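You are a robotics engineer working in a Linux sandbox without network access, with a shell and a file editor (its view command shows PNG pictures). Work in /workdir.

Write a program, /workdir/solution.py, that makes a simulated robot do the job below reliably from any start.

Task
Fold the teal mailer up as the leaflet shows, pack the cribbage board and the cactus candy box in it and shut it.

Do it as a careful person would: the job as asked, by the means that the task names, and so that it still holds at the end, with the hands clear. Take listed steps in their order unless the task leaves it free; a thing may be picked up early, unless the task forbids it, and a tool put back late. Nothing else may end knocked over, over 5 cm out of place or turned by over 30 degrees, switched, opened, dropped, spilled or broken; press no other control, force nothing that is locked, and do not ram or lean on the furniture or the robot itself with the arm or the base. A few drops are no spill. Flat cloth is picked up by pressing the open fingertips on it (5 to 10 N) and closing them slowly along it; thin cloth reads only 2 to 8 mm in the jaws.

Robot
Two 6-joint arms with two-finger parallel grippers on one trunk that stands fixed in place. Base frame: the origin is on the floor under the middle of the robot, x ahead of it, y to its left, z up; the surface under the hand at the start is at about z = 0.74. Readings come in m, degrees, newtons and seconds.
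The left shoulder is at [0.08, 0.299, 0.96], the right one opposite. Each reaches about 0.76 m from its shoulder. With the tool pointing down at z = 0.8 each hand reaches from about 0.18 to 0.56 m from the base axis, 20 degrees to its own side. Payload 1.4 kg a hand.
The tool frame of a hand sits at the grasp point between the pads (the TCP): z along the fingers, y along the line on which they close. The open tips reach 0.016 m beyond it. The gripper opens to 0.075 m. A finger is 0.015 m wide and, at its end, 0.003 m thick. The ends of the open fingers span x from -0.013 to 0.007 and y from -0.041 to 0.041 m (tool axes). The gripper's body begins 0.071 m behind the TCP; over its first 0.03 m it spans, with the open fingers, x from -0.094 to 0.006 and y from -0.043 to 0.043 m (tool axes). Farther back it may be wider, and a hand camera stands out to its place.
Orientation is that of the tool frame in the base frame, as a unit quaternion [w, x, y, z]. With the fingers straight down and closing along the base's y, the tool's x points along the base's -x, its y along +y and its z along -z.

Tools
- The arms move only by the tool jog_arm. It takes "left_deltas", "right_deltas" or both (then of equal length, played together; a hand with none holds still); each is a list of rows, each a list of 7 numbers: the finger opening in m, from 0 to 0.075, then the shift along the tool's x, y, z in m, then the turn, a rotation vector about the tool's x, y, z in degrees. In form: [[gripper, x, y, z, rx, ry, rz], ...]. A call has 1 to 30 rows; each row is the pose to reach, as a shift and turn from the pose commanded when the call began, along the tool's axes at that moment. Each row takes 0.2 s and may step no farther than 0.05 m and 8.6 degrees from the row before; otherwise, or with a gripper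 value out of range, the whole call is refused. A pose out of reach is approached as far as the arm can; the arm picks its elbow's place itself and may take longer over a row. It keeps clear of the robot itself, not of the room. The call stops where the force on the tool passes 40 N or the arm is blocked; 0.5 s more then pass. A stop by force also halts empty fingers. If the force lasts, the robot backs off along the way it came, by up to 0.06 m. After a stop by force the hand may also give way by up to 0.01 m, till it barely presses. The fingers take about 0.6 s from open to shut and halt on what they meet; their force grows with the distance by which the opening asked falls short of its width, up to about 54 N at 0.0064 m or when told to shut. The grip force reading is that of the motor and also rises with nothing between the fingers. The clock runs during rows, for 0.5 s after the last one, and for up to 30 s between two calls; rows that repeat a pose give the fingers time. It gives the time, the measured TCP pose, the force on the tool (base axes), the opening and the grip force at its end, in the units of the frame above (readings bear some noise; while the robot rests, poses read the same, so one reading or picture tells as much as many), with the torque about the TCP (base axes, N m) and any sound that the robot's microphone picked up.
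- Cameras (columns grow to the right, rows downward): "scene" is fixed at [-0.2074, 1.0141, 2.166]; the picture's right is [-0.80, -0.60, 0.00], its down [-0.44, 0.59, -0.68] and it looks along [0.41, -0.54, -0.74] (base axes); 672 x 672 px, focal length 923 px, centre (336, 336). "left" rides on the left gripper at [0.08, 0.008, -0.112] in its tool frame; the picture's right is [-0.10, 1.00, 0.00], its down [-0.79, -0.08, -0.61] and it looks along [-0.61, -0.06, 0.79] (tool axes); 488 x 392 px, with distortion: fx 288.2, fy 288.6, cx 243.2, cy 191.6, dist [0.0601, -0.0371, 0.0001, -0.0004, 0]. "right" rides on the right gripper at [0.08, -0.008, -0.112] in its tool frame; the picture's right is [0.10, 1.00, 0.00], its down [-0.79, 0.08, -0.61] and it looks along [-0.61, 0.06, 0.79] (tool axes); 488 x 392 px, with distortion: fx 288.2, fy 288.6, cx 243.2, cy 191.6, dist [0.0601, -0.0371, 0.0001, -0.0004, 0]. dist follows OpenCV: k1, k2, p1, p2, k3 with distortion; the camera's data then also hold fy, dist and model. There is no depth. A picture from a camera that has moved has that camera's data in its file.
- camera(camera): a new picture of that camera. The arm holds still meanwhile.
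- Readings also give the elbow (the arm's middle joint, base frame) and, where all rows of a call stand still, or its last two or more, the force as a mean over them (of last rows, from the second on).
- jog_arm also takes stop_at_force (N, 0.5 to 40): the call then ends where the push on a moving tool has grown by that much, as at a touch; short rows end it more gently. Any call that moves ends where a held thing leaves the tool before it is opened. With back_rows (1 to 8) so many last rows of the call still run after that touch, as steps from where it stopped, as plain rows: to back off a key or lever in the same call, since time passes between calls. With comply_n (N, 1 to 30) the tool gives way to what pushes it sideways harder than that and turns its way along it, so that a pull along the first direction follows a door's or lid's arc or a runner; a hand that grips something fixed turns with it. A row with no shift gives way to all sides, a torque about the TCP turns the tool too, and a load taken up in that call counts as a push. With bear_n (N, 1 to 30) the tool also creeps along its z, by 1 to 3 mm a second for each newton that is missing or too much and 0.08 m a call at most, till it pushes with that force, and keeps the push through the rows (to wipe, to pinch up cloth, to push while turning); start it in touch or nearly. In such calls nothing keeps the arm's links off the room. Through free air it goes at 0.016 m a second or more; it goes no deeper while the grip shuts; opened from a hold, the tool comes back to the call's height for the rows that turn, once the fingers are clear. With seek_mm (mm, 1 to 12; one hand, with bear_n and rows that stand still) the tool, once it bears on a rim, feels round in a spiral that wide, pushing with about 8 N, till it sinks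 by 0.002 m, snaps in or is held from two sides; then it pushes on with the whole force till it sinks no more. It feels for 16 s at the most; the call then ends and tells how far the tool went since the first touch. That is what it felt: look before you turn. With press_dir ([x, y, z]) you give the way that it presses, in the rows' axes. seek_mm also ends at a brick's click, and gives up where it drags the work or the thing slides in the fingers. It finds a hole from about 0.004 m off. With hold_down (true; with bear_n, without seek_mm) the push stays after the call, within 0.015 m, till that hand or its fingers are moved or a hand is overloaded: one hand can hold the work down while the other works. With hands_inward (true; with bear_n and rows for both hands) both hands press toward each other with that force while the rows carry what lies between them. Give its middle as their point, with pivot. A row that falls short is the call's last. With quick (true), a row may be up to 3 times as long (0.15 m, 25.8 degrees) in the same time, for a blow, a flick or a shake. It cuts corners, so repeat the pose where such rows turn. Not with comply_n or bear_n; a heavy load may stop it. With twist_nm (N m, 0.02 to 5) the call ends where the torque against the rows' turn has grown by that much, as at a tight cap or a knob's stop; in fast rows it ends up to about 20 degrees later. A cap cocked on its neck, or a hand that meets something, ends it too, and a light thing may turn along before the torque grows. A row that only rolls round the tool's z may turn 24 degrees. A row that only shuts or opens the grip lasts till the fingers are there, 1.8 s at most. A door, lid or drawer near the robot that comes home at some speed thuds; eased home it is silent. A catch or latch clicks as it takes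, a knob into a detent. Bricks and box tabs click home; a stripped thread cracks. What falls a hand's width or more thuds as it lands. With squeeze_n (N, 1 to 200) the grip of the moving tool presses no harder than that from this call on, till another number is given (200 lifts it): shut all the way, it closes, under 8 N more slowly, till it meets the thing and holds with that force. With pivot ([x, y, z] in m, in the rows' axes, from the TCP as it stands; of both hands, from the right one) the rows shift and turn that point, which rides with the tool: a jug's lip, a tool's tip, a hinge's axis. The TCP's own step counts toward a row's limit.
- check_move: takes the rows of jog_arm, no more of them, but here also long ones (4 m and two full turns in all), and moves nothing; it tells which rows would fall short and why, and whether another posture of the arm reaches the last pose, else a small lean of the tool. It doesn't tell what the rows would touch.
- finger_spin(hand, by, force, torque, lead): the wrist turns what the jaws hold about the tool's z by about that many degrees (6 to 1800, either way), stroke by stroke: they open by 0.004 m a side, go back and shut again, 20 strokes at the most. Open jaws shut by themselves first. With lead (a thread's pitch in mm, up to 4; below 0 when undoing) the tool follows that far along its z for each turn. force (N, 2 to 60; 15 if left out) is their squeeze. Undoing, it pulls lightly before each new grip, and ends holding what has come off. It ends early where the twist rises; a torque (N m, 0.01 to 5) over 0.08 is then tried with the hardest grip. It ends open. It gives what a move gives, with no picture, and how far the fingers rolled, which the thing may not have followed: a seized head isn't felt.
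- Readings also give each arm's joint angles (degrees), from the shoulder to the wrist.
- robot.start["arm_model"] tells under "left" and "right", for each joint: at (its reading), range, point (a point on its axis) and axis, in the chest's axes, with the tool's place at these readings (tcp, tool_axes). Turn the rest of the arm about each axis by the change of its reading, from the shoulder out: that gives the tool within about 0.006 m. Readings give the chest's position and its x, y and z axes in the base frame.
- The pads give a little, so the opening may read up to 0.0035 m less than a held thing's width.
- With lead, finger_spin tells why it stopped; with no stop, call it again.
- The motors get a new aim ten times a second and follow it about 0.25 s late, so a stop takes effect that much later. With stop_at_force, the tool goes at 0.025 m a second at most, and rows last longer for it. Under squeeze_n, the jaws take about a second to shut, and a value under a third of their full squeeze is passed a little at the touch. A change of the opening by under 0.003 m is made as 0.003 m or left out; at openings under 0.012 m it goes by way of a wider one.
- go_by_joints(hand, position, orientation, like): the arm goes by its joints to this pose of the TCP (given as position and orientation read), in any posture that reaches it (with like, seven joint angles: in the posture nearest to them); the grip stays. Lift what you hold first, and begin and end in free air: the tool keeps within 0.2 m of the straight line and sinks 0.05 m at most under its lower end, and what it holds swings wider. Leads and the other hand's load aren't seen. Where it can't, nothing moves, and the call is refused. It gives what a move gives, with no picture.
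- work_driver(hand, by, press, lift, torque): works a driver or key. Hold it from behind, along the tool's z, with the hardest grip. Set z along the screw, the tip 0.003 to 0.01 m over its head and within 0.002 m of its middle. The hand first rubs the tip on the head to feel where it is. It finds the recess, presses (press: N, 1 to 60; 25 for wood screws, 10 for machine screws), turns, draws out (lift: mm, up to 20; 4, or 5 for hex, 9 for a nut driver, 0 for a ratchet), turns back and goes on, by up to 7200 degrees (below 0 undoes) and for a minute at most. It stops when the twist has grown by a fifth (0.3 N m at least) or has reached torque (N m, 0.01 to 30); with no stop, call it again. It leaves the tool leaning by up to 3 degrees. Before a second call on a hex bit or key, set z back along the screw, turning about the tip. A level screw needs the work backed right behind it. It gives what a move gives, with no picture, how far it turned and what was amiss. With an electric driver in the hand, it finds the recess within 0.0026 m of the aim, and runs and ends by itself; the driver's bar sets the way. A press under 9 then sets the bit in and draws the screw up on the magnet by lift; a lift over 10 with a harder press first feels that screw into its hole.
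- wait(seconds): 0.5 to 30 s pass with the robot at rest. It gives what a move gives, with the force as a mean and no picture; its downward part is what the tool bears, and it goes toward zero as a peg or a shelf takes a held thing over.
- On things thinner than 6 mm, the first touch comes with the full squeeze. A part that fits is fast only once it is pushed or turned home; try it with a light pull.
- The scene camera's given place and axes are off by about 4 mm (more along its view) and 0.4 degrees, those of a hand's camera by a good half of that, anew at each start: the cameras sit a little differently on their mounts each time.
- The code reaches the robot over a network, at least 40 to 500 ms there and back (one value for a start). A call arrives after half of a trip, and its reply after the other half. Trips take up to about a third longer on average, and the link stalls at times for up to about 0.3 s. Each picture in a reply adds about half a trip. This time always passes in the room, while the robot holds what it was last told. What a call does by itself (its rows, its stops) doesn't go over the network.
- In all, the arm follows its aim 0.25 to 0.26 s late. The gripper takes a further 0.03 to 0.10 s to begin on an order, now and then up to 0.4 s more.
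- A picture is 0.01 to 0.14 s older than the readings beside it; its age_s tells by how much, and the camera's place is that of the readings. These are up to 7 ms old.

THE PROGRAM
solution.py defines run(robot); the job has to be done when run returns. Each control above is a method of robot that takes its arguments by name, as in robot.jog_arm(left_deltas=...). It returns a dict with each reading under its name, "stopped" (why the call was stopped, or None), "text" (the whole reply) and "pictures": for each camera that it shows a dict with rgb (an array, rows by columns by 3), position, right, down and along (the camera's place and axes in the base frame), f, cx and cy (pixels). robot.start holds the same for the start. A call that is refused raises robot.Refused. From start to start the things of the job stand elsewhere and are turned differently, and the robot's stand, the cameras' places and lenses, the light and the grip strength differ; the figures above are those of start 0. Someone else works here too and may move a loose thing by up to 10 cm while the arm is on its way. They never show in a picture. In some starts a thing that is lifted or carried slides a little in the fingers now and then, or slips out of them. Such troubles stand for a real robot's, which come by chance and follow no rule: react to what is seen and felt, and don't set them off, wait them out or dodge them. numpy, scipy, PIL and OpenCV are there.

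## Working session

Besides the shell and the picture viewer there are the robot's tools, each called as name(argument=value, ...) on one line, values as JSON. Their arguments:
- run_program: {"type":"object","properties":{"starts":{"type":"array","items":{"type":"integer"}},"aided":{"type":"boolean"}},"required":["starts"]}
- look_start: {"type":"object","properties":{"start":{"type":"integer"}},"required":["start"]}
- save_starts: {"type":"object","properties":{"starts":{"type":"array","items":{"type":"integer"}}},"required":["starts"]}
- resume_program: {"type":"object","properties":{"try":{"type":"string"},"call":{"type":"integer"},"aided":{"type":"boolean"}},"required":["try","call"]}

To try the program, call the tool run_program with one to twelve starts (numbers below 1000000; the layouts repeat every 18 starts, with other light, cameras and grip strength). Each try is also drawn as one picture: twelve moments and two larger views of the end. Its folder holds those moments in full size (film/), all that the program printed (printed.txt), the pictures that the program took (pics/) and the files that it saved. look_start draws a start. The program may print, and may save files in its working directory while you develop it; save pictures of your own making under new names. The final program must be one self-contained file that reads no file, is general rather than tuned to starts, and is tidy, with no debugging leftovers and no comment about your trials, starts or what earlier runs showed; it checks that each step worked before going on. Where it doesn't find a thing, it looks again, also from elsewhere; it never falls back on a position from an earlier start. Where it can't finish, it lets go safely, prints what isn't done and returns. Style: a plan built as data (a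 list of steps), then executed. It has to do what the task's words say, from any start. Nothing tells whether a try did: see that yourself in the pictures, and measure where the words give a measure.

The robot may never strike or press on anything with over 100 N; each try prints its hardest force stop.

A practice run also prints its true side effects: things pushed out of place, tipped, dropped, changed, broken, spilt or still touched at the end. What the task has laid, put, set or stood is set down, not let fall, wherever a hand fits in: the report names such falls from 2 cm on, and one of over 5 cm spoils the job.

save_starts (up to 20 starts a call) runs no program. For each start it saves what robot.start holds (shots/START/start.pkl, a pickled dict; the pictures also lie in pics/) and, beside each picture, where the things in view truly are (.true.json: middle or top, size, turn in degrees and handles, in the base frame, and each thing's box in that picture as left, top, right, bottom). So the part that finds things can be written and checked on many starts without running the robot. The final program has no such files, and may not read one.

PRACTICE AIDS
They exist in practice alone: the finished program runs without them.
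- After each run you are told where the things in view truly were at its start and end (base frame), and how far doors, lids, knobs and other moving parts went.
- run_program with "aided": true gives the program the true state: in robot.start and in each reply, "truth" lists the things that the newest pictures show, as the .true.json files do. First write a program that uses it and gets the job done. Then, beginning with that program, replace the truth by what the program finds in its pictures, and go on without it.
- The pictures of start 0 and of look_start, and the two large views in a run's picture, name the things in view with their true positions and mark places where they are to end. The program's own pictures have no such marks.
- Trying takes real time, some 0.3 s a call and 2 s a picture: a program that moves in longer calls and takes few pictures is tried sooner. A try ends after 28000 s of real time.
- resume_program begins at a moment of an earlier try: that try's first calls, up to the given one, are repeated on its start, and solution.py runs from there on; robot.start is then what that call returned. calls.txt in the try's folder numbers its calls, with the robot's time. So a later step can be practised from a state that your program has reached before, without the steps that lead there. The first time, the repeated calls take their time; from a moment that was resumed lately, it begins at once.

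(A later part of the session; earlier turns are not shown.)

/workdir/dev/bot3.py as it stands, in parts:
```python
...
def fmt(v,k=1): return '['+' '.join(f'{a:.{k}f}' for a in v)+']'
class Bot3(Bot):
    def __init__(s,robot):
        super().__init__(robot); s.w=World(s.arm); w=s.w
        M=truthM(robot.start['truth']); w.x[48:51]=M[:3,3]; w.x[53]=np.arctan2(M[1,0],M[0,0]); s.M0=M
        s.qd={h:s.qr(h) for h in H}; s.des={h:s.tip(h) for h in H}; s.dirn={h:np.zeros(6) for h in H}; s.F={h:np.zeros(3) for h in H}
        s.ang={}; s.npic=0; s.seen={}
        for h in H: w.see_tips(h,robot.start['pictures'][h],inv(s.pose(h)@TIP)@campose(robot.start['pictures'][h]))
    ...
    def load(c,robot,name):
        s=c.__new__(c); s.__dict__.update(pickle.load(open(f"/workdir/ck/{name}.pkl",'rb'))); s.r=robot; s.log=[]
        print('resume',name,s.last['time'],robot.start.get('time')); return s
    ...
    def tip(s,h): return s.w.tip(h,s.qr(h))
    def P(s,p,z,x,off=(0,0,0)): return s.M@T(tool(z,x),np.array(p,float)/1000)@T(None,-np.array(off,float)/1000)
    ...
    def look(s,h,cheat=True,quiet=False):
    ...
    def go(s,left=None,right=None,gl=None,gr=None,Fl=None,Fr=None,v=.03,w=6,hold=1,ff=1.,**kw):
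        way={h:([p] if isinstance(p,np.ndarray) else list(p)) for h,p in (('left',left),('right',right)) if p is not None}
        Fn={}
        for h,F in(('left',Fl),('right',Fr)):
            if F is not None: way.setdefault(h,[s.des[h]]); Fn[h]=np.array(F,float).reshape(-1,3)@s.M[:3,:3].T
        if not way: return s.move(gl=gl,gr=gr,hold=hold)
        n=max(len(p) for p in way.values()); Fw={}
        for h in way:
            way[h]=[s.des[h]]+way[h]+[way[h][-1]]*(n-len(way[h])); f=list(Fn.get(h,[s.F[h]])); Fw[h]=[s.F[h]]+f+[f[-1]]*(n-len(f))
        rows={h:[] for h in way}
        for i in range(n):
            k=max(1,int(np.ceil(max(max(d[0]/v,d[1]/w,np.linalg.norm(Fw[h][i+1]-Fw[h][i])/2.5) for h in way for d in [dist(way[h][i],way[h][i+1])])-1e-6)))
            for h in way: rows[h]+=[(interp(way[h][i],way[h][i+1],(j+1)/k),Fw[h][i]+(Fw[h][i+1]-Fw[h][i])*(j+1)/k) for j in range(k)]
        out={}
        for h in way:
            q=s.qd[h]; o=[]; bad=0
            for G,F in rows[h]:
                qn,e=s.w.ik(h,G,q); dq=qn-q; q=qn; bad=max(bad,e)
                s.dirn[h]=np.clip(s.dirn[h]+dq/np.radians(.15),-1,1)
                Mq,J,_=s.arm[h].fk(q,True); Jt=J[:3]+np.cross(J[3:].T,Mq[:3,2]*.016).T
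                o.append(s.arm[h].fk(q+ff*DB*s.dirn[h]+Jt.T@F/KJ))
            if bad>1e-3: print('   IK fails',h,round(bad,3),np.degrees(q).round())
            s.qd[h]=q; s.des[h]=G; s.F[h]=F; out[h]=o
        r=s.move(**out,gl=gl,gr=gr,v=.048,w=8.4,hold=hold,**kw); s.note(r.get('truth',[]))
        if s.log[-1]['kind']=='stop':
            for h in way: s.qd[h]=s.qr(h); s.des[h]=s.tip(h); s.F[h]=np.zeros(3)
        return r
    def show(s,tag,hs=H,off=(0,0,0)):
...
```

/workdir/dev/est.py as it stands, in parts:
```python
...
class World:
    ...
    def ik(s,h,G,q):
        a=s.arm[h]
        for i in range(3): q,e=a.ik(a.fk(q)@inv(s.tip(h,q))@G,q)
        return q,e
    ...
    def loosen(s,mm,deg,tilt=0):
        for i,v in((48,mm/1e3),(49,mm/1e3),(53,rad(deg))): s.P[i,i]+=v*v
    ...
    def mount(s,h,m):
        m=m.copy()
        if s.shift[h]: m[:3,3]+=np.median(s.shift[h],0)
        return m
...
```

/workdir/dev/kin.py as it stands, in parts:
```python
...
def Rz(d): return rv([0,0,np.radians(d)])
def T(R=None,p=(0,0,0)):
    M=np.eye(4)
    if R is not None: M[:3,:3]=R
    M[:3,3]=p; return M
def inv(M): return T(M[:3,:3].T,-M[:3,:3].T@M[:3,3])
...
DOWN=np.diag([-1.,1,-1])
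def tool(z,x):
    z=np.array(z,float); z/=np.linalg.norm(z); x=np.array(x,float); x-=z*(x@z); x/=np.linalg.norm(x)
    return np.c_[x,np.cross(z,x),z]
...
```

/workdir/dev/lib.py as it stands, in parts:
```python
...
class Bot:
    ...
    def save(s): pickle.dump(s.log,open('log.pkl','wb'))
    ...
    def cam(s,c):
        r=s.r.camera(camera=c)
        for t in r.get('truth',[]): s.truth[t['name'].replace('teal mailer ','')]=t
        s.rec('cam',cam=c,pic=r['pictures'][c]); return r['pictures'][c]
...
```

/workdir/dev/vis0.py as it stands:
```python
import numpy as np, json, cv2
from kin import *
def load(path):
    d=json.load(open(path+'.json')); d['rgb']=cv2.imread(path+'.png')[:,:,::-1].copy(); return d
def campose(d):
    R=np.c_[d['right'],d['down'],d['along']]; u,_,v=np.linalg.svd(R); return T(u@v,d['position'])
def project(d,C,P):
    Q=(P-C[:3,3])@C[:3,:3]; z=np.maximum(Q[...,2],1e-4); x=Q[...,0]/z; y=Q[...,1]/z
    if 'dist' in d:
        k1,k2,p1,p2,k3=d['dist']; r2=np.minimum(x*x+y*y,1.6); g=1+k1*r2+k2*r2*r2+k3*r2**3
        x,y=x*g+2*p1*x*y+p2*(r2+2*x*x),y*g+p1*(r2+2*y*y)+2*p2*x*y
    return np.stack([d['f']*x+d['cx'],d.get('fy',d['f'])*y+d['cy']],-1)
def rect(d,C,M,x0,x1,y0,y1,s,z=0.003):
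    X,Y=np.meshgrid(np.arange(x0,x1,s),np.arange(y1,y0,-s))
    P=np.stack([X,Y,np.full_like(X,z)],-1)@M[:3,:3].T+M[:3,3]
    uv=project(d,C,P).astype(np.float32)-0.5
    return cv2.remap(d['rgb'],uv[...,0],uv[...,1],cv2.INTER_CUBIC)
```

run_program(starts=[11], aided=true)

```text
start 11: the program ran to its end; ended at 64 s after 42 calls; force stops 0; side effects: prize box is still touched; picture: runs/010_start11/film.png
truly, at the start (base frame, m): teal mailer middle [0.408, 0.015, 0.741], turned -99.0 degrees; cribbage board middle [0.529, 0.264, 0.748], turned 51.0 degrees; teal mailer inside top [0.412, 0.014, 0.743], turned -99.0 degrees; cactus candy box middle [0.23, -0.163, 0.749], turned 91.0 degrees; teal mailer right front ear middle [0.31, -0.079, 0.741], turned to -0.0 degrees (shut 90.0, open 0.0); teal mailer right outer wall middle [0.389, -0.104, 0.741], turned to -0.0 degrees (shut 90.0, open 0.0); teal mailer right wall top middle [0.383, -0.138, 0.741], turned to -0.0 degrees (shut 90.0, open 0.0); teal mailer right inner wall middle [0.378, -0.172, 0.741], turned to -0.0 degrees (shut 90.0, open 0.0); teal mailer front wall middle [0.326, 0.028, 0.741], turned to 0.0 degrees (shut 90.0, open 0.0); teal mailer right back ear middle [0.471, -0.104, 0.741], turned to 0.0 degrees (shut 90.0, open 0.0); teal mailer back wall middle [0.49, 0.001, 0.741], turned to -0.0 degrees (shut 90.0, open 0.0); teal mailer left front ear middle [0.344, 0.134, 0.741], turned to -0.0 degrees (shut 90.0, open 0.0); teal mailer right lid wing middle [0.554, -0.11, 0.741], turned to 0.0 degrees (shut 90.0, open 0.0); teal mailer left outer wall middle [0.427, 0.133, 0.741], turned to -0.0 degrees (shut 90.0, open 0.0); teal mailer lid middle [0.57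, -0.011, 0.741], turned to -0.0 degrees (shut 90.0, open 0.0); teal mailer left back ear middle [0.505, 0.108, 0.741], turned to 0.0 degrees (shut 90.0, open 0.0)
truly, at the end (base frame, m): teal mailer middle [0.421, 0.014, 0.741], turned -105.0 degrees; cribbage board middle [0.541, 0.271, 0.748], turned 56.0 degrees; teal mailer inside top [0.424, 0.013, 0.743], turned -105.0 degrees; cactus candy box middle [0.23, -0.163, 0.749], turned 91.0 degrees; teal mailer right outer wall middle [0.39, -0.102, 0.742], turned to 0.0 degrees (shut 90.0, open 0.0); teal mailer front wall middle [0.341, 0.035, 0.742], turned to 0.1 degrees (shut 90.0, open 0.0); teal mailer right back ear middle [0.472, -0.111, 0.742], turned to 0.1 degrees (shut 90.0, open 0.0); teal mailer left front ear middle [0.369, 0.139, 0.742], turned to 0.1 degrees (shut 90.0, open 0.0); teal mailer right wall top middle [0.382, -0.136, 0.742], turned to -0.0 degrees (shut 90.0, open 0.0); teal mailer back wall middle [0.501, -0.007, 0.741], turned to 0.0 degrees (shut 90.0, open 0.0); teal mailer right front ear middle [0.315, -0.07, 0.742], turned to 0.1 degrees (shut 90.0, open 0.0); teal mailer left outer wall middle [0.451, 0.13, 0.742], turned to 0.1 degrees (shut 90.0, open 0.0); teal mailer right inner wall middle [0.373, -0.169, 0.742], turned to -0.0 degrees (shut 90.0, open 0.0); teal mailer right lid wing middle [0.554, -0.124, 0.742], turned to 0.1 degrees (shut 90.0, open 0.0); teal mailer left inner wall middle [0.468, 0.197, 0.742], turned to 0.0 degrees (shut 90.0, open 0.0); teal mailer lid middle [0.58, -0.027, 0.742], turned to -0.0 degrees (shut 90.0, open 0.0)
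truly, parts that move: teal mailer right front ear turns from 90 (shut) to 0 (open) degrees: -0 at the start, -0 to 0.1 on the way, 0.1 at the end; teal mailer right outer wall turns from 90 (shut) to 0 (open) degrees: -0 at the start, -0 to -0 on the way, 0 at the end; teal mailer right wall top turns from 90 (shut) to 0 (open) degrees: -0 at the start, -0 to -0 on the way, -0 at the end; teal mailer right inner wall turns from 90 (shut) to 0 (open) degrees: -0 at the start, -0 to -0 on the way, -0 at the end; teal mailer front wall turns from 90 (shut) to 0 (open) degrees: 0 at the start, 0 to 0.1 on the way, 0.1 at the end; teal mailer right back ear turns from 90 (shut) to 0 (open) degrees: 0 at the start, 0 to 0.1 on the way, 0.1 at the end; teal mailer back wall turns from 90 (shut) to 0 (open) degrees: -0 at the start, -0 to -0 on the way, 0 at the end; teal mailer left front ear turns from 90 (shut) to 0 (open) degrees: -0 at the start, -0 to 0.1 on the way, 0.1 at the end
  look1 l 408/489 chi3 [8.3 -0.7 1.0] 
  look2 r 371/466 chi1 [1.2 1.9 -0.2] 
  look3 l 208/307 chi1 [-0.6 -2.7 0.5] 
  look4 r 265/290 chi1 [0.2 -0.4 -0.9] 
  look5 l 123/280 chi0 [-0.2 -0.2 -0.4] 
  look6 r 107/125 chi2 [0.6 1.0 -0.3] 
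hold |r[67.2 16.8 4.4] e[2.2 -3.2 -0.6] F[3.4 -0.7 14.6] 
z5 |l[-55.0 -117.8 6.1] e[-0.0 0.2 1.1] F[0.4 0.4 0.8] 
z2 |l[-55.3 -118.4 3.4] e[-0.3 -0.4 1.4] F[0.4 -1.7 -0.2] 
z0 |l[-55.4 -118.1 1.0] e[-0.4 -0.1 0.5] F[-0.4 0.2 1.0] 
  look7 l 98/263 chi9 [1.0 -0.6 0.4] 
z |l[-55.0 -118.6 0.9] e[0.0 -0.6 0.4] F[0.4 0.1 2.9] 
ckpt a t 19.6
push |l[-43.1 -69.6 11.6] e[11.9 45.0 11.1] F[-0.7 -0.4 -0.9] |M[-3 9 1] -5 t0 
  look8 l 25/321 chi6 [0.0 0.0 0.0] BAD
a3 |l[-41.9 -63.5 20.1] e[13.1 50.9 16.3] F[0.1 -0.9 -0.6] |M[-3 9 1] -5 t0 
a6 |l[-41.4 -62.9 21.2] e[13.6 51.2 14.1] F[1.2 0.5 -0.5] |M[-3 9 1] -5 t0 
a10 |l[-42.6 -64.5 23.9] e[12.4 49.1 12.4] F[-1.0 0.9 -1.4] |M[-3 9 1] -5 t0 
a15 |l[-44.8 -65.4 29.6] e[10.2 46.9 12.8] F[-1.4 -0.3 -1.2] |M[-3 9 1] -5 t0 
  look9 l 33/335 chi6 [0.0 0.0 0.0] BAD
a20 |l[-44.9 -65.0 32.2] e[10.1 45.7 10.1] F[-0.4 -0.5 -1.0] |M[-3 9 1] -5 t0 
a30 |l[-41.7 -61.3 43.0] e[13.3 44.8 11.0] F[-0.6 -0.6 -1.1] |M[-3 9 1] -5 t0 
a40 |l[-42.8 -59.1 46.3] e[12.2 40.6 9.3] F[-0.5 -0.1 0.2] |M[-3 9 1] -5 t0 
  look10 l 37/335 chi7 [0.0 0.0 0.0] BAD
a50 |l[-42.9 -55.6 51.3] e[12.1 36.4 7.4] F[-1.2 -0.3 0.1] |M[-3 9 1] -5 t0 
a60 |l[-45.6 -54.4 54.0] e[9.4 28.6 4.4] F[-0.8 -1.3 -0.1] |M[-3 9 1] -5 t0 
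y-70 z40 |l[-48.3 -54.3 45.3] e[6.7 15.7 5.3] F[-1.2 -2.1 2.2] |M[-3 9 1] -5 t0 
y-55 z40 |l[-50.4 -50.4 49.9] e[4.6 4.6 9.9] F[-1.1 -3.5 3.0] |M[-3 9 1] -5 t0 
  look11 l 40/342 chi6 [0.0 0.0 0.0] BAD
y-100 z40 |l[-55.5 -100.1 39.8] e[-0.5 -0.1 -0.2] F[0.6 1.8 -0.6] |M[-3 9 1] -5 t0 
y-35 z35 |l[-60.1 -59.9 49.9] e[-5.1 -24.9 14.9] F[-4.8 -13.7 8.8] |M[-1 12 1] -6 t0 
y-100 z35 |l[-55.3 -101.3 33.0] e[-0.3 -1.3 -2.0] F[1.0 0.4 -0.5] |M[-1 12 1] -6 t0 
y-20 z25 |l[-58.4 -22.5 25.8] e[-3.4 -2.5 0.8] F[-2.6 -3.0 0.7] |M[-1 12 1] -6 t0 
  look12 l 45/345 chi17 [0.0 0.0 0.0] BAD
y-90 z25 |l[-55.5 -91.1 22.3] e[-0.5 -1.1 -2.7] F[1.2 0.7 -0.4] |M[-1 12 1] -6 t0 
y-10 z12 |l[-59.8 -8.9 14.0] e[-4.8 1.1 2.0] F[-2.0 -2.0 -0.6] |M[-1 12 1] -6 t0 
y-80 z25 |l[-57.2 -79.7 23.8] e[-2.2 0.3 -1.2] F[0.9 1.6 0.0] |M[-1 13 1] -6 t0 
end |l[-57.0 -50.8 29.9] e[-2.0 -0.2 -1.0] F[0.2 1.3 -0.6] |r[67.0 22.5 4.2] e[2.0 2.5 -0.8] F[3.1 -0.2 14.5] |M[-1 13 1] -6 t0
```

```bash
cd /workdir/dev; python3 - <<'E'
s=open('bot3.py').read()
s=s.replace("s.ang={}; s.npic=0;","s.at={h:np.zeros(3) for h in H}; s.ang={}; s.npic=0;")
s=s.replace("Mq[:3,2]*.016).T","Mq[:3,:3]@(s.at[h]+[0,0,.016])).T")
open('bot3.py','w').write(s)
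E
cat > ../solution.py <<'E'
import sys; sys.path.insert(0,'/workdir/dev')
from bot3 import *
def pinch(b,h,hinge,out,L,xdir,tops,back=3,beta=0,sq=4):
    hinge=np.array(hinge,float); out=np.array(out,float); up=np.array([0,0,1.]); xdir=np.array(xdir,float)
    A=hinge-out*back+up*3
    def pose(phi,g,dz=0):
        u=out*np.cos(rad(phi))+up*np.sin(rad(phi)); z=-(up*np.cos(rad(phi))-out*np.sin(rad(phi)))*np.cos(rad(beta))+xdir*np.sin(rad(beta))
        return b.P(A+u*g/2+up*(dz+3*max(0,np.sin(rad(phi)))),z,xdir)
    g0=L+back+4; sg=np.sign(tool((0,0,-1),xdir)[:,1]@out); b.at[h]=np.array([0,-sg*g0/2000,0]); off=b.at[h]*1000
    k=h[0]; go=lambda G=None,F=None,g=None,**kw:b.go(**{h:G,'F'+k:F,'g'+k:g},**kw)
    go(pose(0,g0,60),g=g0/1000,squeeze_n=200); b.look(h); go(pose(-2,g0,12)); b.look(h)
    go(pose(-2,g0,2),v=.005); go(pose(-2,g0,0),F=(0,0,-8),hold=2); b.show('press',[h],off); b.look(h)
    g=L+back
    go(pose(-2,g),g=0,squeeze_n=sq,hold=8); b.show('sq %.4f %.1f'%(b.last[h+'_finger_gap'],b.last[h+'_finger_force']),[h],off)
    for phi in tops:
        go([pose(p,g) for p in np.linspace(phi-10,phi,3)[1:]],w=3); b.show('phi%d %.4f %.1f'%(phi,b.last[h+'_finger_gap'],b.last[h+'_finger_force']),[h],off)
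    b.look(h)
    go(g=.075,hold=3); b.show('open',[h],off)
    go(pose(phi,g,15),F=(0,0,0)); b.show('up',[h],off); go(pose(0,g,90)); b.show('away',[h],off); b.look(h)
def run(robot):
    b=Bot3(robot); P=b.P
    b.go(left=P((-100,-60,150),(0,0,-1),(0,-1,0))); b.look('left')
    pinch(b,'left',(-151.3,20,0),(-1,0,0),67,(0,-1,0),range(10,61,10),back=2)
    pinch(b,'left',(-85,-78,0),(-1,0,0),47.4,(0,-1,0),range(10,71,10))
    b.go(left=P((-60,-60,120),(0,0,-1),(-1,0,0)))
    pinch(b,'left',(-35,-51.5,0),(0,-1,0),63,(-1,0,0),range(10,41,10))
    b.last=b.r.wait(seconds=10); b.show('end'); b.cam('scene'); b.save()
E
```

```text
(no output)
```

run_program(starts=[11], aided=true)

```text
start 11: the program ran to its end; ended at 84 s after 61 calls; force stops 1, the hardest at 50 N; side effects: prize box left front ear is still touched; picture: runs/011_start11/film.png
truly, at the start (base frame, m): teal mailer middle [0.408, 0.015, 0.741], turned -99.0 degrees; cribbage board middle [0.529, 0.264, 0.748], turned 51.0 degrees; teal mailer inside top [0.412, 0.014, 0.743], turned -99.0 degrees; cactus candy box middle [0.23, -0.163, 0.749], turned 91.0 degrees; teal mailer right front ear middle [0.31, -0.079, 0.741], turned to -0.0 degrees (shut 90.0, open 0.0); teal mailer right outer wall middle [0.389, -0.104, 0.741], turned to -0.0 degrees (shut 90.0, open 0.0); teal mailer right wall top middle [0.383, -0.138, 0.741], turned to -0.0 degrees (shut 90.0, open 0.0); teal mailer right inner wall middle [0.378, -0.172, 0.741], turned to -0.0 degrees (shut 90.0, open 0.0); teal mailer front wall middle [0.326, 0.028, 0.741], turned to 0.0 degrees (shut 90.0, open 0.0); teal mailer right back ear middle [0.471, -0.104, 0.741], turned to 0.0 degrees (shut 90.0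, open 0.0); teal mailer back wall middle [0.49, 0.001, 0.741], turned to -0.0 degrees (shut 90.0, open 0.0); teal mailer left front ear middle [0.344, 0.134, 0.741], turned to -0.0 degrees (shut 90.0, open 0.0); teal mailer right lid wing middle [0.554, -0.11, 0.741], turned to 0.0 degrees (shut 90.0, open 0.0); teal mailer left outer wall middle [0.427, 0.133, 0.741], turned to -0.0 degrees (shut 90.0, open 0.0); teal mailer lid middle [0.57, -0.011, 0.741], turned to -0.0 degrees (shut 90.0, open 0.0); teal mailer left back ear middle [0.505, 0.108, 0.741], turned to 0.0 degrees (shut 90.0, open 0.0)
truly, at the end (base frame, m): teal mailer middle [0.413, -0.019, 0.742], turned -120.0 degrees; cribbage board middle [0.541, 0.268, 0.748], turned 49.0 degrees; teal mailer inside top [0.416, -0.021, 0.743], turned -120.0 degrees; cactus candy box middle [0.229, -0.162, 0.749], turned 90.0 degrees; teal mailer left front ear middle [0.395, 0.115, 0.741], turned to 0.0 degrees (shut 90.0, open 0.0); teal mailer front wall middle [0.341, 0.022, 0.742], turned to 0.0 degrees (shut 90.0, open 0.0); teal mailer left outer wall middle [0.472, 0.085, 0.742], turned to 0.1 degrees (shut 90.0, open 0.0); teal mailer left wall top middle [0.489, 0.116, 0.742], turned to -0.1 degrees (shut 90.0, open 0.0); teal mailer left inner wall middle [0.506, 0.145, 0.742], turned to 0.5 degrees (shut 90.0, open 0.0); teal mailer left back ear middle [0.537, 0.034, 0.742], turned to 0.1 degrees (shut 90.0, open 0.0); teal mailer right front ear middle [0.289, -0.072, 0.742], turned to 0.1 degrees (shut 90.0, open 0.0); teal mailer back wall middle [0.485, -0.06, 0.742], turned to -0.1 degrees (shut 90.0, open 0.0); teal mailer right outer wall middle [0.353, -0.123, 0.742], turned to -0.0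 degrees (shut 90.0, open 0.0); teal mailer right wall top middle [0.336, -0.154, 0.742], turned to 0.0 degrees (shut 90.0, open 0.0); teal mailer right inner wall middle [0.319, -0.183, 0.742], turned to 0.0 degrees (shut 90.0, open 0.0); teal mailer right back ear middle [0.43, -0.153, 0.742], turned to 0.0 degrees (shut 90.0, open 0.0)
truly, parts that move: teal mailer right front ear turns from 90 (shut) to 0 (open) degrees: -0 at the start, -0 to 0.1 on the way, 0.1 at the end; teal mailer right outer wall turns from 90 (shut) to 0 (open) degrees: -0 at the start, -0 to -0 on the way, -0 at the end; teal mailer right wall top turns from 90 (shut) to 0 (open) degrees: -0 at the start, -0 to 0.1 on the way, 0 at the end; teal mailer right inner wall turns from 90 (shut) to 0 (open) degrees: -0 at the start, -0 to -0 on the way, 0 at the end; teal mailer front wall turns from 90 (shut) to 0 (open) degrees: 0 at the start, 0 to 3.4 on the way, 0 at the end; teal mailer right back ear turns from 90 (shut) to 0 (open) degrees: 0 at the start, 0 to 0 on the way, 0 at the end; teal mailer back wall turns from 90 (shut) to 0 (open) degrees: -0 at the start, -0.1 to 2.8 on the way, -0.1 at the end; teal mailer left front ear turns from 90 (shut) to 0 (open) degrees: -0 at the start, -0.1 to 0.7 on the way, 0 at the end
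 -20 t0 
  look14 l 5/255 chi3 [0.0 0.0 0.0] BAD
   ! {'left hand out of reach, approached as far as the arm can': 'row 1 (row 1: joint 4 at its end (1 is at the shoulder); short by 0.016 m and 7.0 degrees)'}
   stopped: None
sq 0.0507 0.1 |l[-121.2 -48.7 54.1] e[0.0 0.0 0.0] F[-0.1 -0.5 1.0] |M[30 11 2] -20 t0 fw=2
   ! {'left hand out of reach, approached as far as the arm can': 'row 1 (row 1: joint 4 at its end (1 is at the shoulder); short by 0.009 m and 4.0 degrees)'}
   stopped: None
phi10 0.0375 0.0 |l[-121.2 -49.2 53.4] e[0.0 0.0 0.0] F[-0.5 -0.1 -0.5] |M[28 13 3] -20 t1 bw=1 fw=3
   ! {'left hand out of reach, approached as far as the arm can': 'row 1 (row 1: joint 4 at its end (1 is at the shoulder); short by 0.007 m and 4.0 degrees)'}
   stopped: None
phi20 0.0235 0.0 |l[-121.1 -49.2 53.5] e[0.0 0.0 0.0] F[-1.3 0.4 -0.0] |M[24 12 5] -20 t3 bw=2 fw=3
   IK fails left 0.013 [ 38.  69.  50.  88.  76. -66.]
   ! {'left hand out of reach, approached as far as the arm can': 'row 1 (row 1: joint 4 at its end (1 is at the shoulder); short by 0.006 m and 3.0 degrees)'}
   stopped: None
phi30 0.0070 0.1 |l[-121.2 -49.5 53.7] e[0.0 0.0 0.0] F[0.3 1.1 0.4] |M[20 13 7] -20 t4 bw=2 fw=3
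   IK fails left 0.158 [ 37.  96.   2.  88.  74. -69.]
   ! {'left hand out of reach, approached as far as the arm can': 'row 1 (row 1: joint 4 at its end (1 is at the shoulder); short by 0.003 m and 3.0 degrees)'}
   stopped: None
phi40 0.0000 0.7 |l[-120.9 -49.4 53.4] e[0.0 0.0 0.0] F[-0.3 0.1 -0.1] |M[17 12 9] -20 t5 bw=3 fw=3
  look15 l 0/0 chi0 [0.0 0.0 0.0] BAD
   ! {'the left forearm leant on something, up to 5 N': ''}
open |l[-122.4 -44.2 57.4] e[-1.4 5.2 4.0] F[1.1 -0.1 4.1] |M[32 11 2] -21 t0 
   IK fails left 0.127 [ 37.  86.  11.  88.  74. -69.]
   ! {'left hand out of reach, approached as far as the arm can': 'row 1 (row 1: joint 4 at its end (1 is at the shoulder); short by 0.005 m and 6.0 degrees)', 'the left forearm leant on something, up to 4 N': ''}
   stopped: None
up |l[-122.4 -44.2 57.4] e[0.0 0.0 0.0] F[1.1 0.9 3.9] |M[32 11 2] -21 t0 
   ! {'left hand out of reach, approached as far as the arm can': 'row 1 (row 1: joint 4 at its end (1 is at the shoulder); short by 0.013 m and 7.0 degrees)'}
   stopped: None
away |l[-122.4 -44.2 57.4] e[0.0 0.0 0.0] F[1.4 0.4 4.5] |M[32 11 2] -21 t0 
  look16 l 6/257 chi7 [0.0 0.0 0.0] BAD
end |l[-101.9 -44.1 29.9] e[-0.5 -0.6 0.5] F[-0.4 0.8 3.4] |r[130.5 -72.2 208.5] e[6.2 0.3 10.9] F[0.2 -1.2 2.4] |M[32 11 2] -21 t0
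```

```bash
cd /workdir; head -45 runs/011_start11/printed.txt | cut -c1-220
```

```text
  look1 l 401/488 chi3 [8.3 -0.6 0.9] 
  look2 l 183/268 chi4 [1.2 -1.9 -1.7] 
  look3 l 169/260 chi3 [-0.7 0.2 -0.5] 
press |l[-155.9 26.6 3.1] e[-6.6 6.6 0.1] F[0.5 -1.6 9.7] 
  look4 l 114/208 chi6 [0.7 -0.4 0.4] 
sq 0.0613 5.6 |l[-151.5 27.1 3.2] e[-4.2 7.1 0.1] F[-0.9 -1.7 10.5] liw=2
phi10 0.0610 3.9 |l[-149.8 27.3 3.2] e[-2.5 7.3 0.1] F[-2.4 -3.6 9.0] liw=10 lwt=2
phi20 0.0342 0.0 |l[-142.2 30.3 -1.5] e[5.2 10.3 -4.9] F[-0.7 -2.8 8.8] |M[-6 1 2] -1 t0 
phi30 0.0000 6.1 |l[-134.4 37.2 -10.8] e[13.2 17.2 -14.3] F[-1.3 -2.5 5.2] |M[-10 1 2] -1 t0 
phi40 0.0000 6.7 |l[-134.2 38.7 -16.0] e[13.6 18.7 -19.7] F[-2.5 -3.4 5.4] |M[-10 1 2] -1 t0 
   IK fails left 0.054 [ 31.  89.  17.  88. 136.  31.]
phi50 0.0000 6.6 |l[-123.7 54.4 -36.2] e[24.3 34.4 -40.0] F[-1.8 -1.3 5.4] |M[10 19 1] -7 t0 
   IK fails left 0.095 [ 33.  98.   2.  88. 143.  41.]
phi60 0.0000 6.7 |l[-104.6 105.7 -15.4] e[43.7 85.7 -19.3] F[-1.4 -1.2 12.2] |M[14 25 2] -8 t0 
  look5 l 14/135 chi4 [0.0 0.0 0.0] BAD
open |l[-129.8 93.5 6.4] e[-18.8 -11.7 28.7] F[-2.4 -1.3 18.5] |M[14 25 2] -8 t0 
   IK fails left 0.15 [ 34.  84.  25.  87. 143.  41.]
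up |l[-127.9 76.2 15.5] e[20.4 56.2 -3.3] F[-1.9 -2.8 0.5] |M[18 15 2] -5 t0 
   IK fails left 0.106 [14. 50. 64. 70. 91.  3.]
away |l[-147.1 13.4 86.2] e[0.2 -6.6 -6.8] F[1.3 0.6 -0.3] |M[17 15 2] -5 t0 
  look6 l 0/0 chi0 [0.0 0.0 0.0] BAD
  look7 l 21/421 chi10 [0.0 0.0 0.0] BAD
  look8 l 41/355 chi9 [0.0 0.0 0.0] BAD
press |l[-83.1 -78.5 3.0] e[-1.1 -0.5 -0.0] F[-0.5 -0.9 11.3] |M[17 15 2] -5 t0 
  look9 l 19/317 chi3 [0.0 0.0 0.0] BAD
sq 0.0246 2.6 |l[-75.5 -75.7 3.7] e[4.5 2.3 0.6] F[0.8 -1.7 7.9] |M[31 -5 2] -17 t0 
phi10 0.0000 0.1 |l[-70.1 -71.8 0.3] e[10.0 6.2 -2.8] F[1.7 -1.2 5.6] |M[26 -4 2] -18 t0 
phi20 0.0000 5.4 |l[-69.4 -71.6 -3.6] e[10.7 6.4 -6.9] F[-1.2 -1.9 6.6] |M[26 -4 2] -18 t0 
phi30 0.0000 5.5 |l[-69.2 -71.5 -7.4] e[11.1 6.5 -10.9] F[-1.7 -3.0 7.2] |M[26 -4 2] -18 t0 
phi40 0.0000 6.0 |l[-70.2 -71.3 -11.1] e[10.2 6.7 -14.7] F[-2.6 -2.2 8.2] |M[26 -4 2] -18 t0 
   IK fails left 0.013 [ 45.  71.  57.  88. 129.  47.]
phi50 0.0000 5.5 |l[-71.8 -70.6 -14.7] e[8.9 7.4 -18.5] F[-4.1 -4.0 10.3] |M[26 -4 2] -18 t0 
   IK fails left 0.183 [ 47.  93.  11.  88. 134.  56.]
   ! {'left hand out of reach, approached as far as the arm can': 'row 4 (row 4: the arm would meet the other arm; short by 0.028 m and 5.0 degrees)'}
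   stopped: None
phi60 0.0000 5.5 |l[-44.7 -31.4 -33.3] e[0.0 0.0 0.0] F[-5.5 -6.4 14.3] |M[30 13 2] -16 t0 
   IK fails left 0.258 [ 48.  87.  25.  88. 138.  66.]
   ! {'left hand out of reach, approached as far as the arm can': 'row 1 (row 1: the arm would meet the other arm; short by 0.021 m and 5.0 degrees)'}
   stopped: None
phi70 0.0000 5.3 |l[-45.9 -33.0 -32.4] e[0.0 0.0 0.0] F[-4.7 -5.8 13.4] |M[30 13 2] -16 t0 
  look10 l 0/0 chi0 [0.0 0.0 0.0] BAD
   ! {'the left forearm leant on something, up to 9 N': '', 'stopped in row 1 (left hand)': 'the force on the tool passed its limit at 50 N (the readings are from after the stop) (forearm on the other arm); the commanded
   stopped: stopped in row 1 (left hand): the force on the tool passed its limit at 50 N (the readings are from after the stop) (forearm on the other arm); the commanded pose is now the measured one
open |l[-84.9 -47.3 1.7] e[-39.0 -14.3 34.1] F[1.5 1.6 -0.1] |M[25 2 2] -20 t0 fw=3
   IK fails left 0.27 [ 48.  84.  25.  88. 138.  66.]
```

View /workdir/runs/011_start11/film.png

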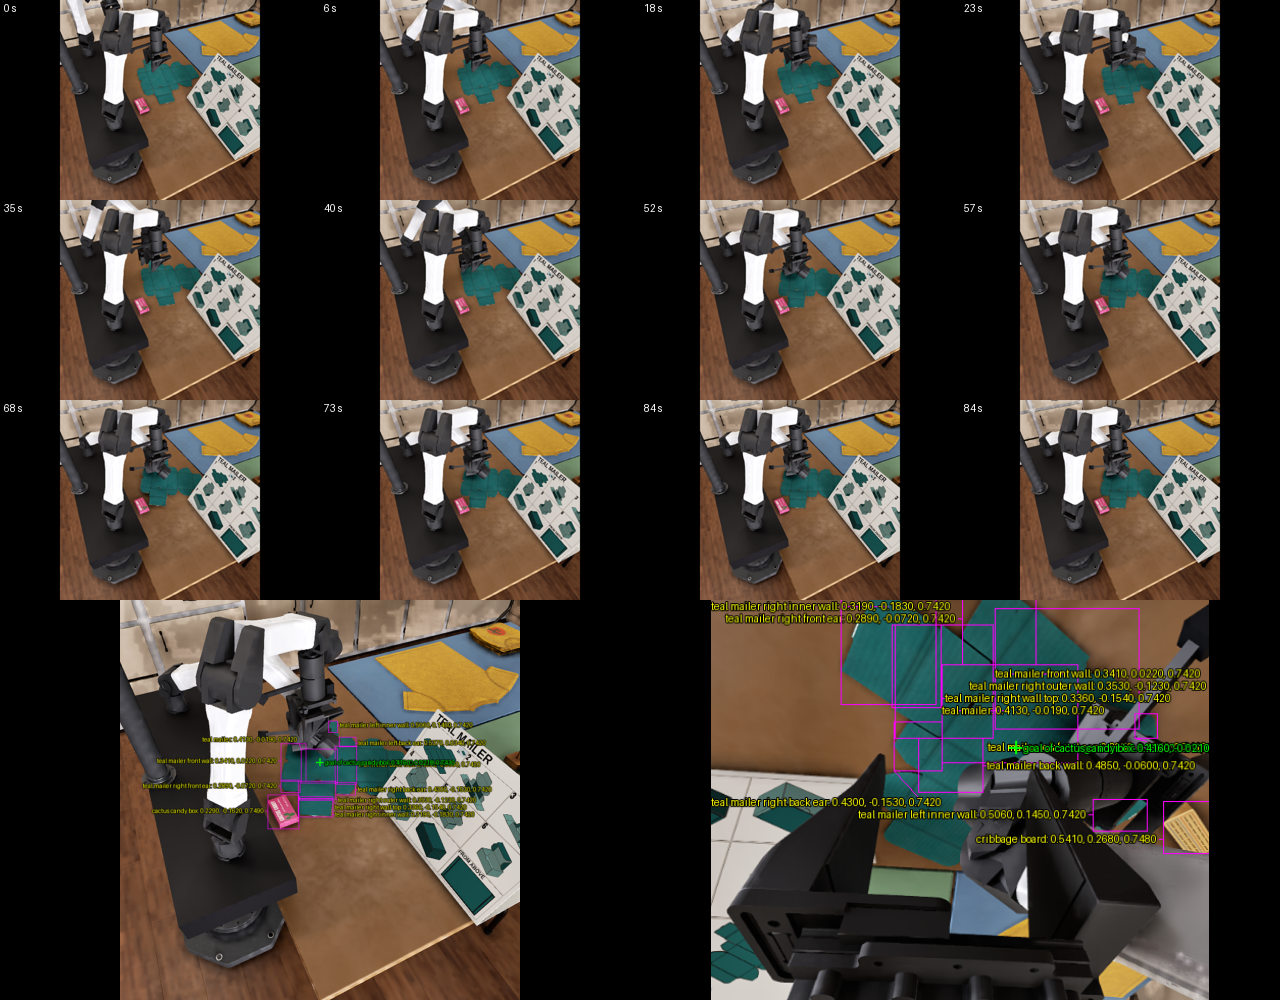

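```bash
cd /workdir; cat > solution.py <<'E'
import sys; sys.path.insert(0,'/workdir/dev')
from bot3 import *
def pinch(b,h,hinge,out,L,xdir,tops,back=3,beta=0,sq=4,down=8,phi0=-3):
    hinge=np.array(hinge,float); out=np.array(out,float); up=np.array([0,0,1.]); xdir=np.array(xdir,float)
    A=hinge-out*back+up*3
    def pose(phi,g,dz=0):
        u=out*np.cos(rad(phi))+up*np.sin(rad(phi)); z=-(up*np.cos(rad(phi))-out*np.sin(rad(phi)))*np.cos(rad(beta))+xdir*np.sin(rad(beta))
        return b.P(A+u*g/2+up*(dz+3*max(0,np.sin(rad(phi)))),z,xdir)
    g0=L+back+4; sg=np.sign(tool((0,0,-1),xdir)[:,1]@out); b.at[h]=np.array([0,-sg*g0/2000,0]); off=b.at[h]*1000
    k=h[0]; go=lambda G=None,F=None,g=None,**kw:b.go(**{h:G,'F'+k:F,'g'+k:g},**kw)
    gap=lambda:b.last[h+'_finger_gap']*1000
    def show(t):
        G=inv(b.M)@b.tip(h); o=(G@[0,sg*gap()/2000,0,1])[:3]*1000
        b.show('%s g%.1f f%.1f phi%.1f out%s'%(t,gap(),b.last[h+'_finger_force'],np.degrees(np.arcsin(sg*G[2,1])),fmt(o)),[h],(0,-sg*gap()/2,0))
    go(pose(0,g0,60),g=g0/1000,squeeze_n=200); b.w.loosen(10,4); b.look(h,quiet=True); go(pose(phi0,g0,12)); b.look(h,quiet=True)
    go(pose(phi0,g0,2),v=.005); go(pose(phi0,g0,-3),v=.003); go(F=(0,0,-down+3),hold=2); show('press'); b.look(h)
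    g=L+back
    go(pose(phi0,g,-3),g=0,squeeze_n=sq,hold=6); show('sq')
    for phi in tops:
        go(pose(phi,g,-3),w=2); show('phi%d'%phi)
        if gap()<g-12: break
    b.look(h)
    go(g=.075,hold=3); show('open')
    go(pose(phi,g,15),F=(0,0,0)); go(pose(0,g,90)); show('away')
def run(robot):
    b=Bot3(robot); P=b.P
    b.go(left=P((-100,-60,150),(0,0,-1),(0,-1,0)),right=T(DOWN,[.3,-.4,.95])); b.look('left')
    pinch(b,'left',(-85,-78,0),(-1,0,0),47.4,(0,-1,0),[0,3,6,9,12,15,18,21,25,30,35,40],back=6,sq=4,down=8,phi0=-3.5)
    pinch(b,'left',(-85,-78,0),(-1,0,0),47.4,(0,-1,0),[0,3,6,9,12,15,18,21,25,30,35,40],back=6,sq=10,down=16,phi0=-3.5)
    b.save()
E
```

```text
(no output)
```

run_program(starts=[11], aided=true)

```text
start 11: the program ran to its end; ended at 54 s after 42 calls; force stops 0; side effects: none; picture: runs/012_start11/film.png
truly, at the start (base frame, m): teal mailer middle [0.408, 0.015, 0.741], turned -99.0 degrees; cribbage board middle [0.529, 0.264, 0.748], turned 51.0 degrees; teal mailer inside top [0.412, 0.014, 0.743], turned -99.0 degrees; cactus candy box middle [0.23, -0.163, 0.749], turned 91.0 degrees; teal mailer right front ear middle [0.31, -0.079, 0.741], turned to -0.0 degrees (shut 90.0, open 0.0); teal mailer right outer wall middle [0.389, -0.104, 0.741], turned to -0.0 degrees (shut 90.0, open 0.0); teal mailer right wall top middle [0.383, -0.138, 0.741], turned to -0.0 degrees (shut 90.0, open 0.0); teal mailer right inner wall middle [0.378, -0.172, 0.741], turned to -0.0 degrees (shut 90.0, open 0.0); teal mailer front wall middle [0.326, 0.028, 0.741], turned to 0.0 degrees (shut 90.0, open 0.0); teal mailer right back ear middle [0.471, -0.104, 0.741], turned to 0.0 degrees (shut 90.0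, open 0.0); teal mailer back wall middle [0.49, 0.001, 0.741], turned to -0.0 degrees (shut 90.0, open 0.0); teal mailer left front ear middle [0.344, 0.134, 0.741], turned to -0.0 degrees (shut 90.0, open 0.0); teal mailer right lid wing middle [0.554, -0.11, 0.741], turned to 0.0 degrees (shut 90.0, open 0.0); teal mailer left outer wall middle [0.427, 0.133, 0.741], turned to -0.0 degrees (shut 90.0, open 0.0); teal mailer lid middle [0.57, -0.011, 0.741], turned to -0.0 degrees (shut 90.0, open 0.0); teal mailer left back ear middle [0.505, 0.108, 0.741], turned to 0.0 degrees (shut 90.0, open 0.0)
truly, at the end (base frame, m): teal mailer middle [0.406, -0.027, 0.742], turned -93.0 degrees; cribbage board middle [0.531, 0.265, 0.748], turned 51.0 degrees; teal mailer inside top [0.41, -0.028, 0.743], turned -93.0 degrees; cactus candy box middle [0.23, -0.163, 0.749], turned 91.0 degrees; teal mailer left front ear middle [0.329, 0.084, 0.744], turned to 5.2 degrees (shut 90.0, open 0.0); teal mailer left outer wall middle [0.412, 0.092, 0.742], turned to 0.1 degrees (shut 90.0, open 0.0); teal mailer left wall top middle [0.413, 0.127, 0.742], turned to -0.0 degrees (shut 90.0, open 0.0); teal mailer left inner wall middle [0.415, 0.161, 0.742], turned to 0.0 degrees (shut 90.0, open 0.0); teal mailer front wall middle [0.323, -0.023, 0.742], turned to 0.0 degrees (shut 90.0, open 0.0); teal mailer left back ear middle [0.492, 0.076, 0.742], turned to 0.1 degrees (shut 90.0, open 0.0); teal mailer back wall middle [0.489, -0.031, 0.742], turned to -0.0 degrees (shut 90.0, open 0.0); teal mailer left lid wing middle [0.575, 0.064, 0.742], turned to 0.1 degrees (shut 90.0, open 0.0); teal mailer right front ear middle [0.319, -0.131, 0.742], turned to 0.0 degrees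 (shut 90.0, open 0.0); teal mailer right outer wall middle [0.4, -0.147, 0.742], turned to -0.0 degrees (shut 90.0, open 0.0); teal mailer lid middle [0.57, -0.035, 0.742], turned to 0.0 degrees (shut 90.0, open 0.0); teal mailer right back ear middle [0.482, -0.139, 0.742], turned to 0.0 degrees (shut 90.0, open 0.0)
truly, parts that move: teal mailer right front ear turns from 90 (shut) to 0 (open) degrees: -0 at the start, -0 to -0 on the way, 0 at the end; teal mailer right outer wall turns from 90 (shut) to 0 (open) degrees: -0 at the start, -0 to -0 on the way, -0 at the end; teal mailer right wall top turns from 90 (shut) to 0 (open) degrees: -0 at the start, -0 to -0 on the way, -0 at the end; teal mailer right inner wall turns from 90 (shut) to 0 (open) degrees: -0 at the start, -0 to -0 on the way, -0 at the end; teal mailer front wall turns from 90 (shut) to 0 (open) degrees: 0 at the start, 0 to 0 on the way, 0 at the end; teal mailer right back ear turns from 90 (shut) to 0 (open) degrees: 0 at the start, 0 to 0 on the way, 0 at the end; teal mailer back wall turns from 90 (shut) to 0 (open) degrees: -0 at the start, -0.1 to -0 on the way, -0 at the end; teal mailer left front ear turns from 90 (shut) to 0 (open) degrees: -0 at the start, -0 to 23 on the way, 5.2 at the end
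2 phi2.9 out[-129.4 -77.6 4.9] |l[-84.1 -77.6 2.7] e[-1.1 0.4 2.3] F[-0.9 -2.0 8.3] lfe=6
phi6 g45.1 f3.5 phi5.9 out[-129.0 -77.8 7.5] |l[-84.2 -77.7 2.9] e[-1.1 0.3 2.2] F[0.1 -2.3 6.7] lfe=9
phi9 g45.1 f2.3 phi9.0 out[-128.4 -77.8 10.2] |l[-83.9 -77.8 3.1] e[-0.8 0.2 2.0] F[-0.6 -2.0 8.2] lfe=12
phi12 g45.1 f1.9 phi11.7 out[-127.7 -77.8 12.3] |l[-83.5 -77.8 3.1] e[-0.5 0.2 1.6] F[-1.4 -2.1 6.7] lfe=15
phi15 g31.4 f0.1 phi14.4 out[-118.7 -75.7 11.6] |l[-88.3 -75.5 3.8] e[1.4 2.5 0.2] F[-0.6 -1.4 3.0] 
  look5 l 112/242 chi12 [-2.4 -1.9 -1.1] 
open g74.2 f0.1 phi18.1 out[-157.7 -76.8 25.6] |l[-87.2 -76.1 2.5] e[-15.8 3.6 5.6] F[-3.4 0.1 9.2] |M[3 3 2] 0 t0 
away g74.8 f0.1 phi0.1 out[-143.9 -79.6 92.0] |l[-69.1 -79.7 91.9] e[-0.8 -1.7 -1.1] F[0.8 1.1 0.1] |M[4 3 2] 0 t0 
press g57.4 f0.1 phi-2.5 out[-138.0 -78.6 -0.4] |l[-80.6 -78.6 2.1] e[-1.6 -0.6 2.1] F[2.0 -1.9 21.7] |M[4 3 2] 0 t0 
  look8 l 179/337 chi22 [1.4 -0.9 0.1] 
sq g52.1 f13.2 phi-2.8 out[-132.7 -78.7 -0.1] |l[-80.7 -78.6 2.4] e[-1.1 -0.6 2.5] F[-0.1 -2.5 17.2] |M[4 4 2] 0 t0 
phi0 g51.8 f12.5 phi-0.0 out[-131.0 -79.2 2.3] |l[-79.2 -79.2 2.3] e[0.6 -1.2 2.3] F[-1.4 -4.3 17.0] |M[4 4 2] 0 t0 lfe=4
phi3 g51.8 f12.0 phi3.0 out[-130.4 -79.4 4.9] |l[-78.7 -79.3 2.2] e[1.1 -1.3 2.0] F[-0.1 -3.2 18.4] |M[4 4 2] 0 t0 lfe=7
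phi6 g51.5 f11.1 phi5.4 out[-129.5 -79.6 7.1] |l[-78.2 -79.4 2.3] e[1.7 -1.4 1.9] F[-1.0 -3.7 17.0] |M[4 4 2] 0 t0 lfe=10
phi9 g51.5 f9.7 phi8.7 out[-129.2 -79.7 9.8] |l[-78.3 -79.6 2.0] e[1.6 -1.6 1.4] F[-1.2 -4.0 16.3] |M[4 4 2] 0 t0 lfe=14
phi12 g51.2 f9.3 phi11.2 out[-128.4 -79.5 11.9] |l[-78.1 -79.5 2.0] e[1.9 -1.5 1.1] F[-1.8 -4.3 17.4] |M[4 4 2] 0 t0 lfe=17
phi15 g51.0 f7.6 phi14.0 out[-127.2 -80.0 14.3] |l[-77.7 -79.9 2.0] e[2.5 -1.9 0.9] F[-2.3 -4.6 17.5] |M[4 4 2] 0 t0 lfe=20
phi18 g50.7 f6.1 phi16.6 out[-126.2 -80.2 16.4] |l[-77.6 -80.1 1.9] e[2.7 -2.1 0.6] F[-2.8 -5.4 18.3] |M[4 4 2] 0 t0 lfe=23
phi21 g19.3 f0.0 phi18.4 out[-102.2 -62.6 8.2] |l[-83.9 -61.8 2.1] e[11.0 16.2 -5.1] F[0.5 -2.2 14.5] |M[5 6 2] 0 t0 
  look9 l 122/259 chi12 [-2.6 -2.3 1.1] 
   ! {'left hand out of reach, approached as far as the arm can': "row 1 (row 1: the arm can't take that pose from this posture; short by 0.0 m and 4.0 degrees)"}
   stopped: None
open g74.5 f0.0 phi22.4 out[-146.4 -62.2 32.9] |l[-77.7 -59.0 4.5] e[-5.7 21.0 6.1] F[-1.8 1.2 6.5] |M[14 9 2] 2 t0 lfe=2
away g75.0 f0.0 phi-4.2 out[-115.3 -74.4 42.2] |l[-40.5 -73.8 47.7] e[27.7 4.2 -45.3] F[0.8 2.1 -0.3] |M[41 5 2] 6 t0 lfe=5
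```

```bash
cd /workdir
python3 - <<'E'
import pickle,numpy as np
st=pickle.load(open('/workdir/shots/0/start.pkl','rb'))
for h in('left','right'):
    m=st['arm_model'][h]
    for k in m: print(h,k,np.round(m[k],3).tolist())
E
cat > solution.py <<'E'
import sys; sys.path.insert(0,'/workdir/dev')
from bot3 import *
def run(robot):
    b=Bot3(robot); P=b.P
    b.go(left=P((-100,-60,150),(0,0,-1),(0,-1,0)),right=P((100,-60,150),(0,0,-1),(0,-1,0))); b.look('left'); b.look('right')
    # left camera looks to the right at the right hand
    L=T(tool((0,-.85,-.5),(0,.5,-.85))@Rz(180),(.33,.10,.93))
    print(b.w.ik('left',L,b.qd['left']))
    L=T(tool((0,-.45,-.9),(0,.9,-.45)),(.36,.22,.86))
    b.go(left=L,right=T(DOWN,(.36,-.10,.80))); b.look('left'); b.look('right')
    for a,g in((0,.075),(0,0),(45,0),(90,0),(90,.075),(135,.075),(-60,.075)):
        R=Rz(a)@DOWN; b.go(right=T(R,np.array([.36,-.10,.80])+R[:,0]*.03),gr=g,hold=3); b.look('right'); b.look('left'); b.log[-1]['tips']={h:b.tip(h) for h in H}; b.log[-1]['mount']=b.w.mount('left',inv(b.pose('left')@TIP)@campose(b.log[-1]['pic']))
    b.cam('scene'); b.save()
E
```

```text
left at [2.56, 16.91, 0.0, 91.43, 71.43, 89.78, 2.32]
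left range [[-148.0, 173.0], [-88.0, 118.0], [0.0, 0.0], [2.0, 175.0], [-88.0, 88.0], [2.0, 178.0], [-118.0, 118.0]]
left point [[0.06, 0.3, -0.041], [0.08, 0.299, 0.0], [0.08, 0.299, 0.0], [0.157, 0.296, 0.253], [0.408, 0.284, 0.232], [0.448, 0.283, 0.159], [0.408, 0.284, 0.123]]
left axis [[0.0, 0.0, -1.0], [0.045, 0.999, 0.0], [0.0, 0.0, 0.0], [0.045, 0.999, 0.0], [0.045, 0.999, 0.0], [0.999, -0.045, 0.004], [-0.004, 0.004, 1.0]]Traceback (most recent call last):
  File "<stdin>", line 5, in <module>
    return _wrapfunc(a, 'round', decimals=decimals, out=out)
    return _wrapit(obj, method, *args, **kwds)
    result = getattr(arr, method)(*args, **kwds)
numpy._core._exceptions._UFuncOutputCastingError: Cannot cast ufunc 'multiply' output from dtype('float64') to dtype('bool') with casting rule 'same_kind'
```

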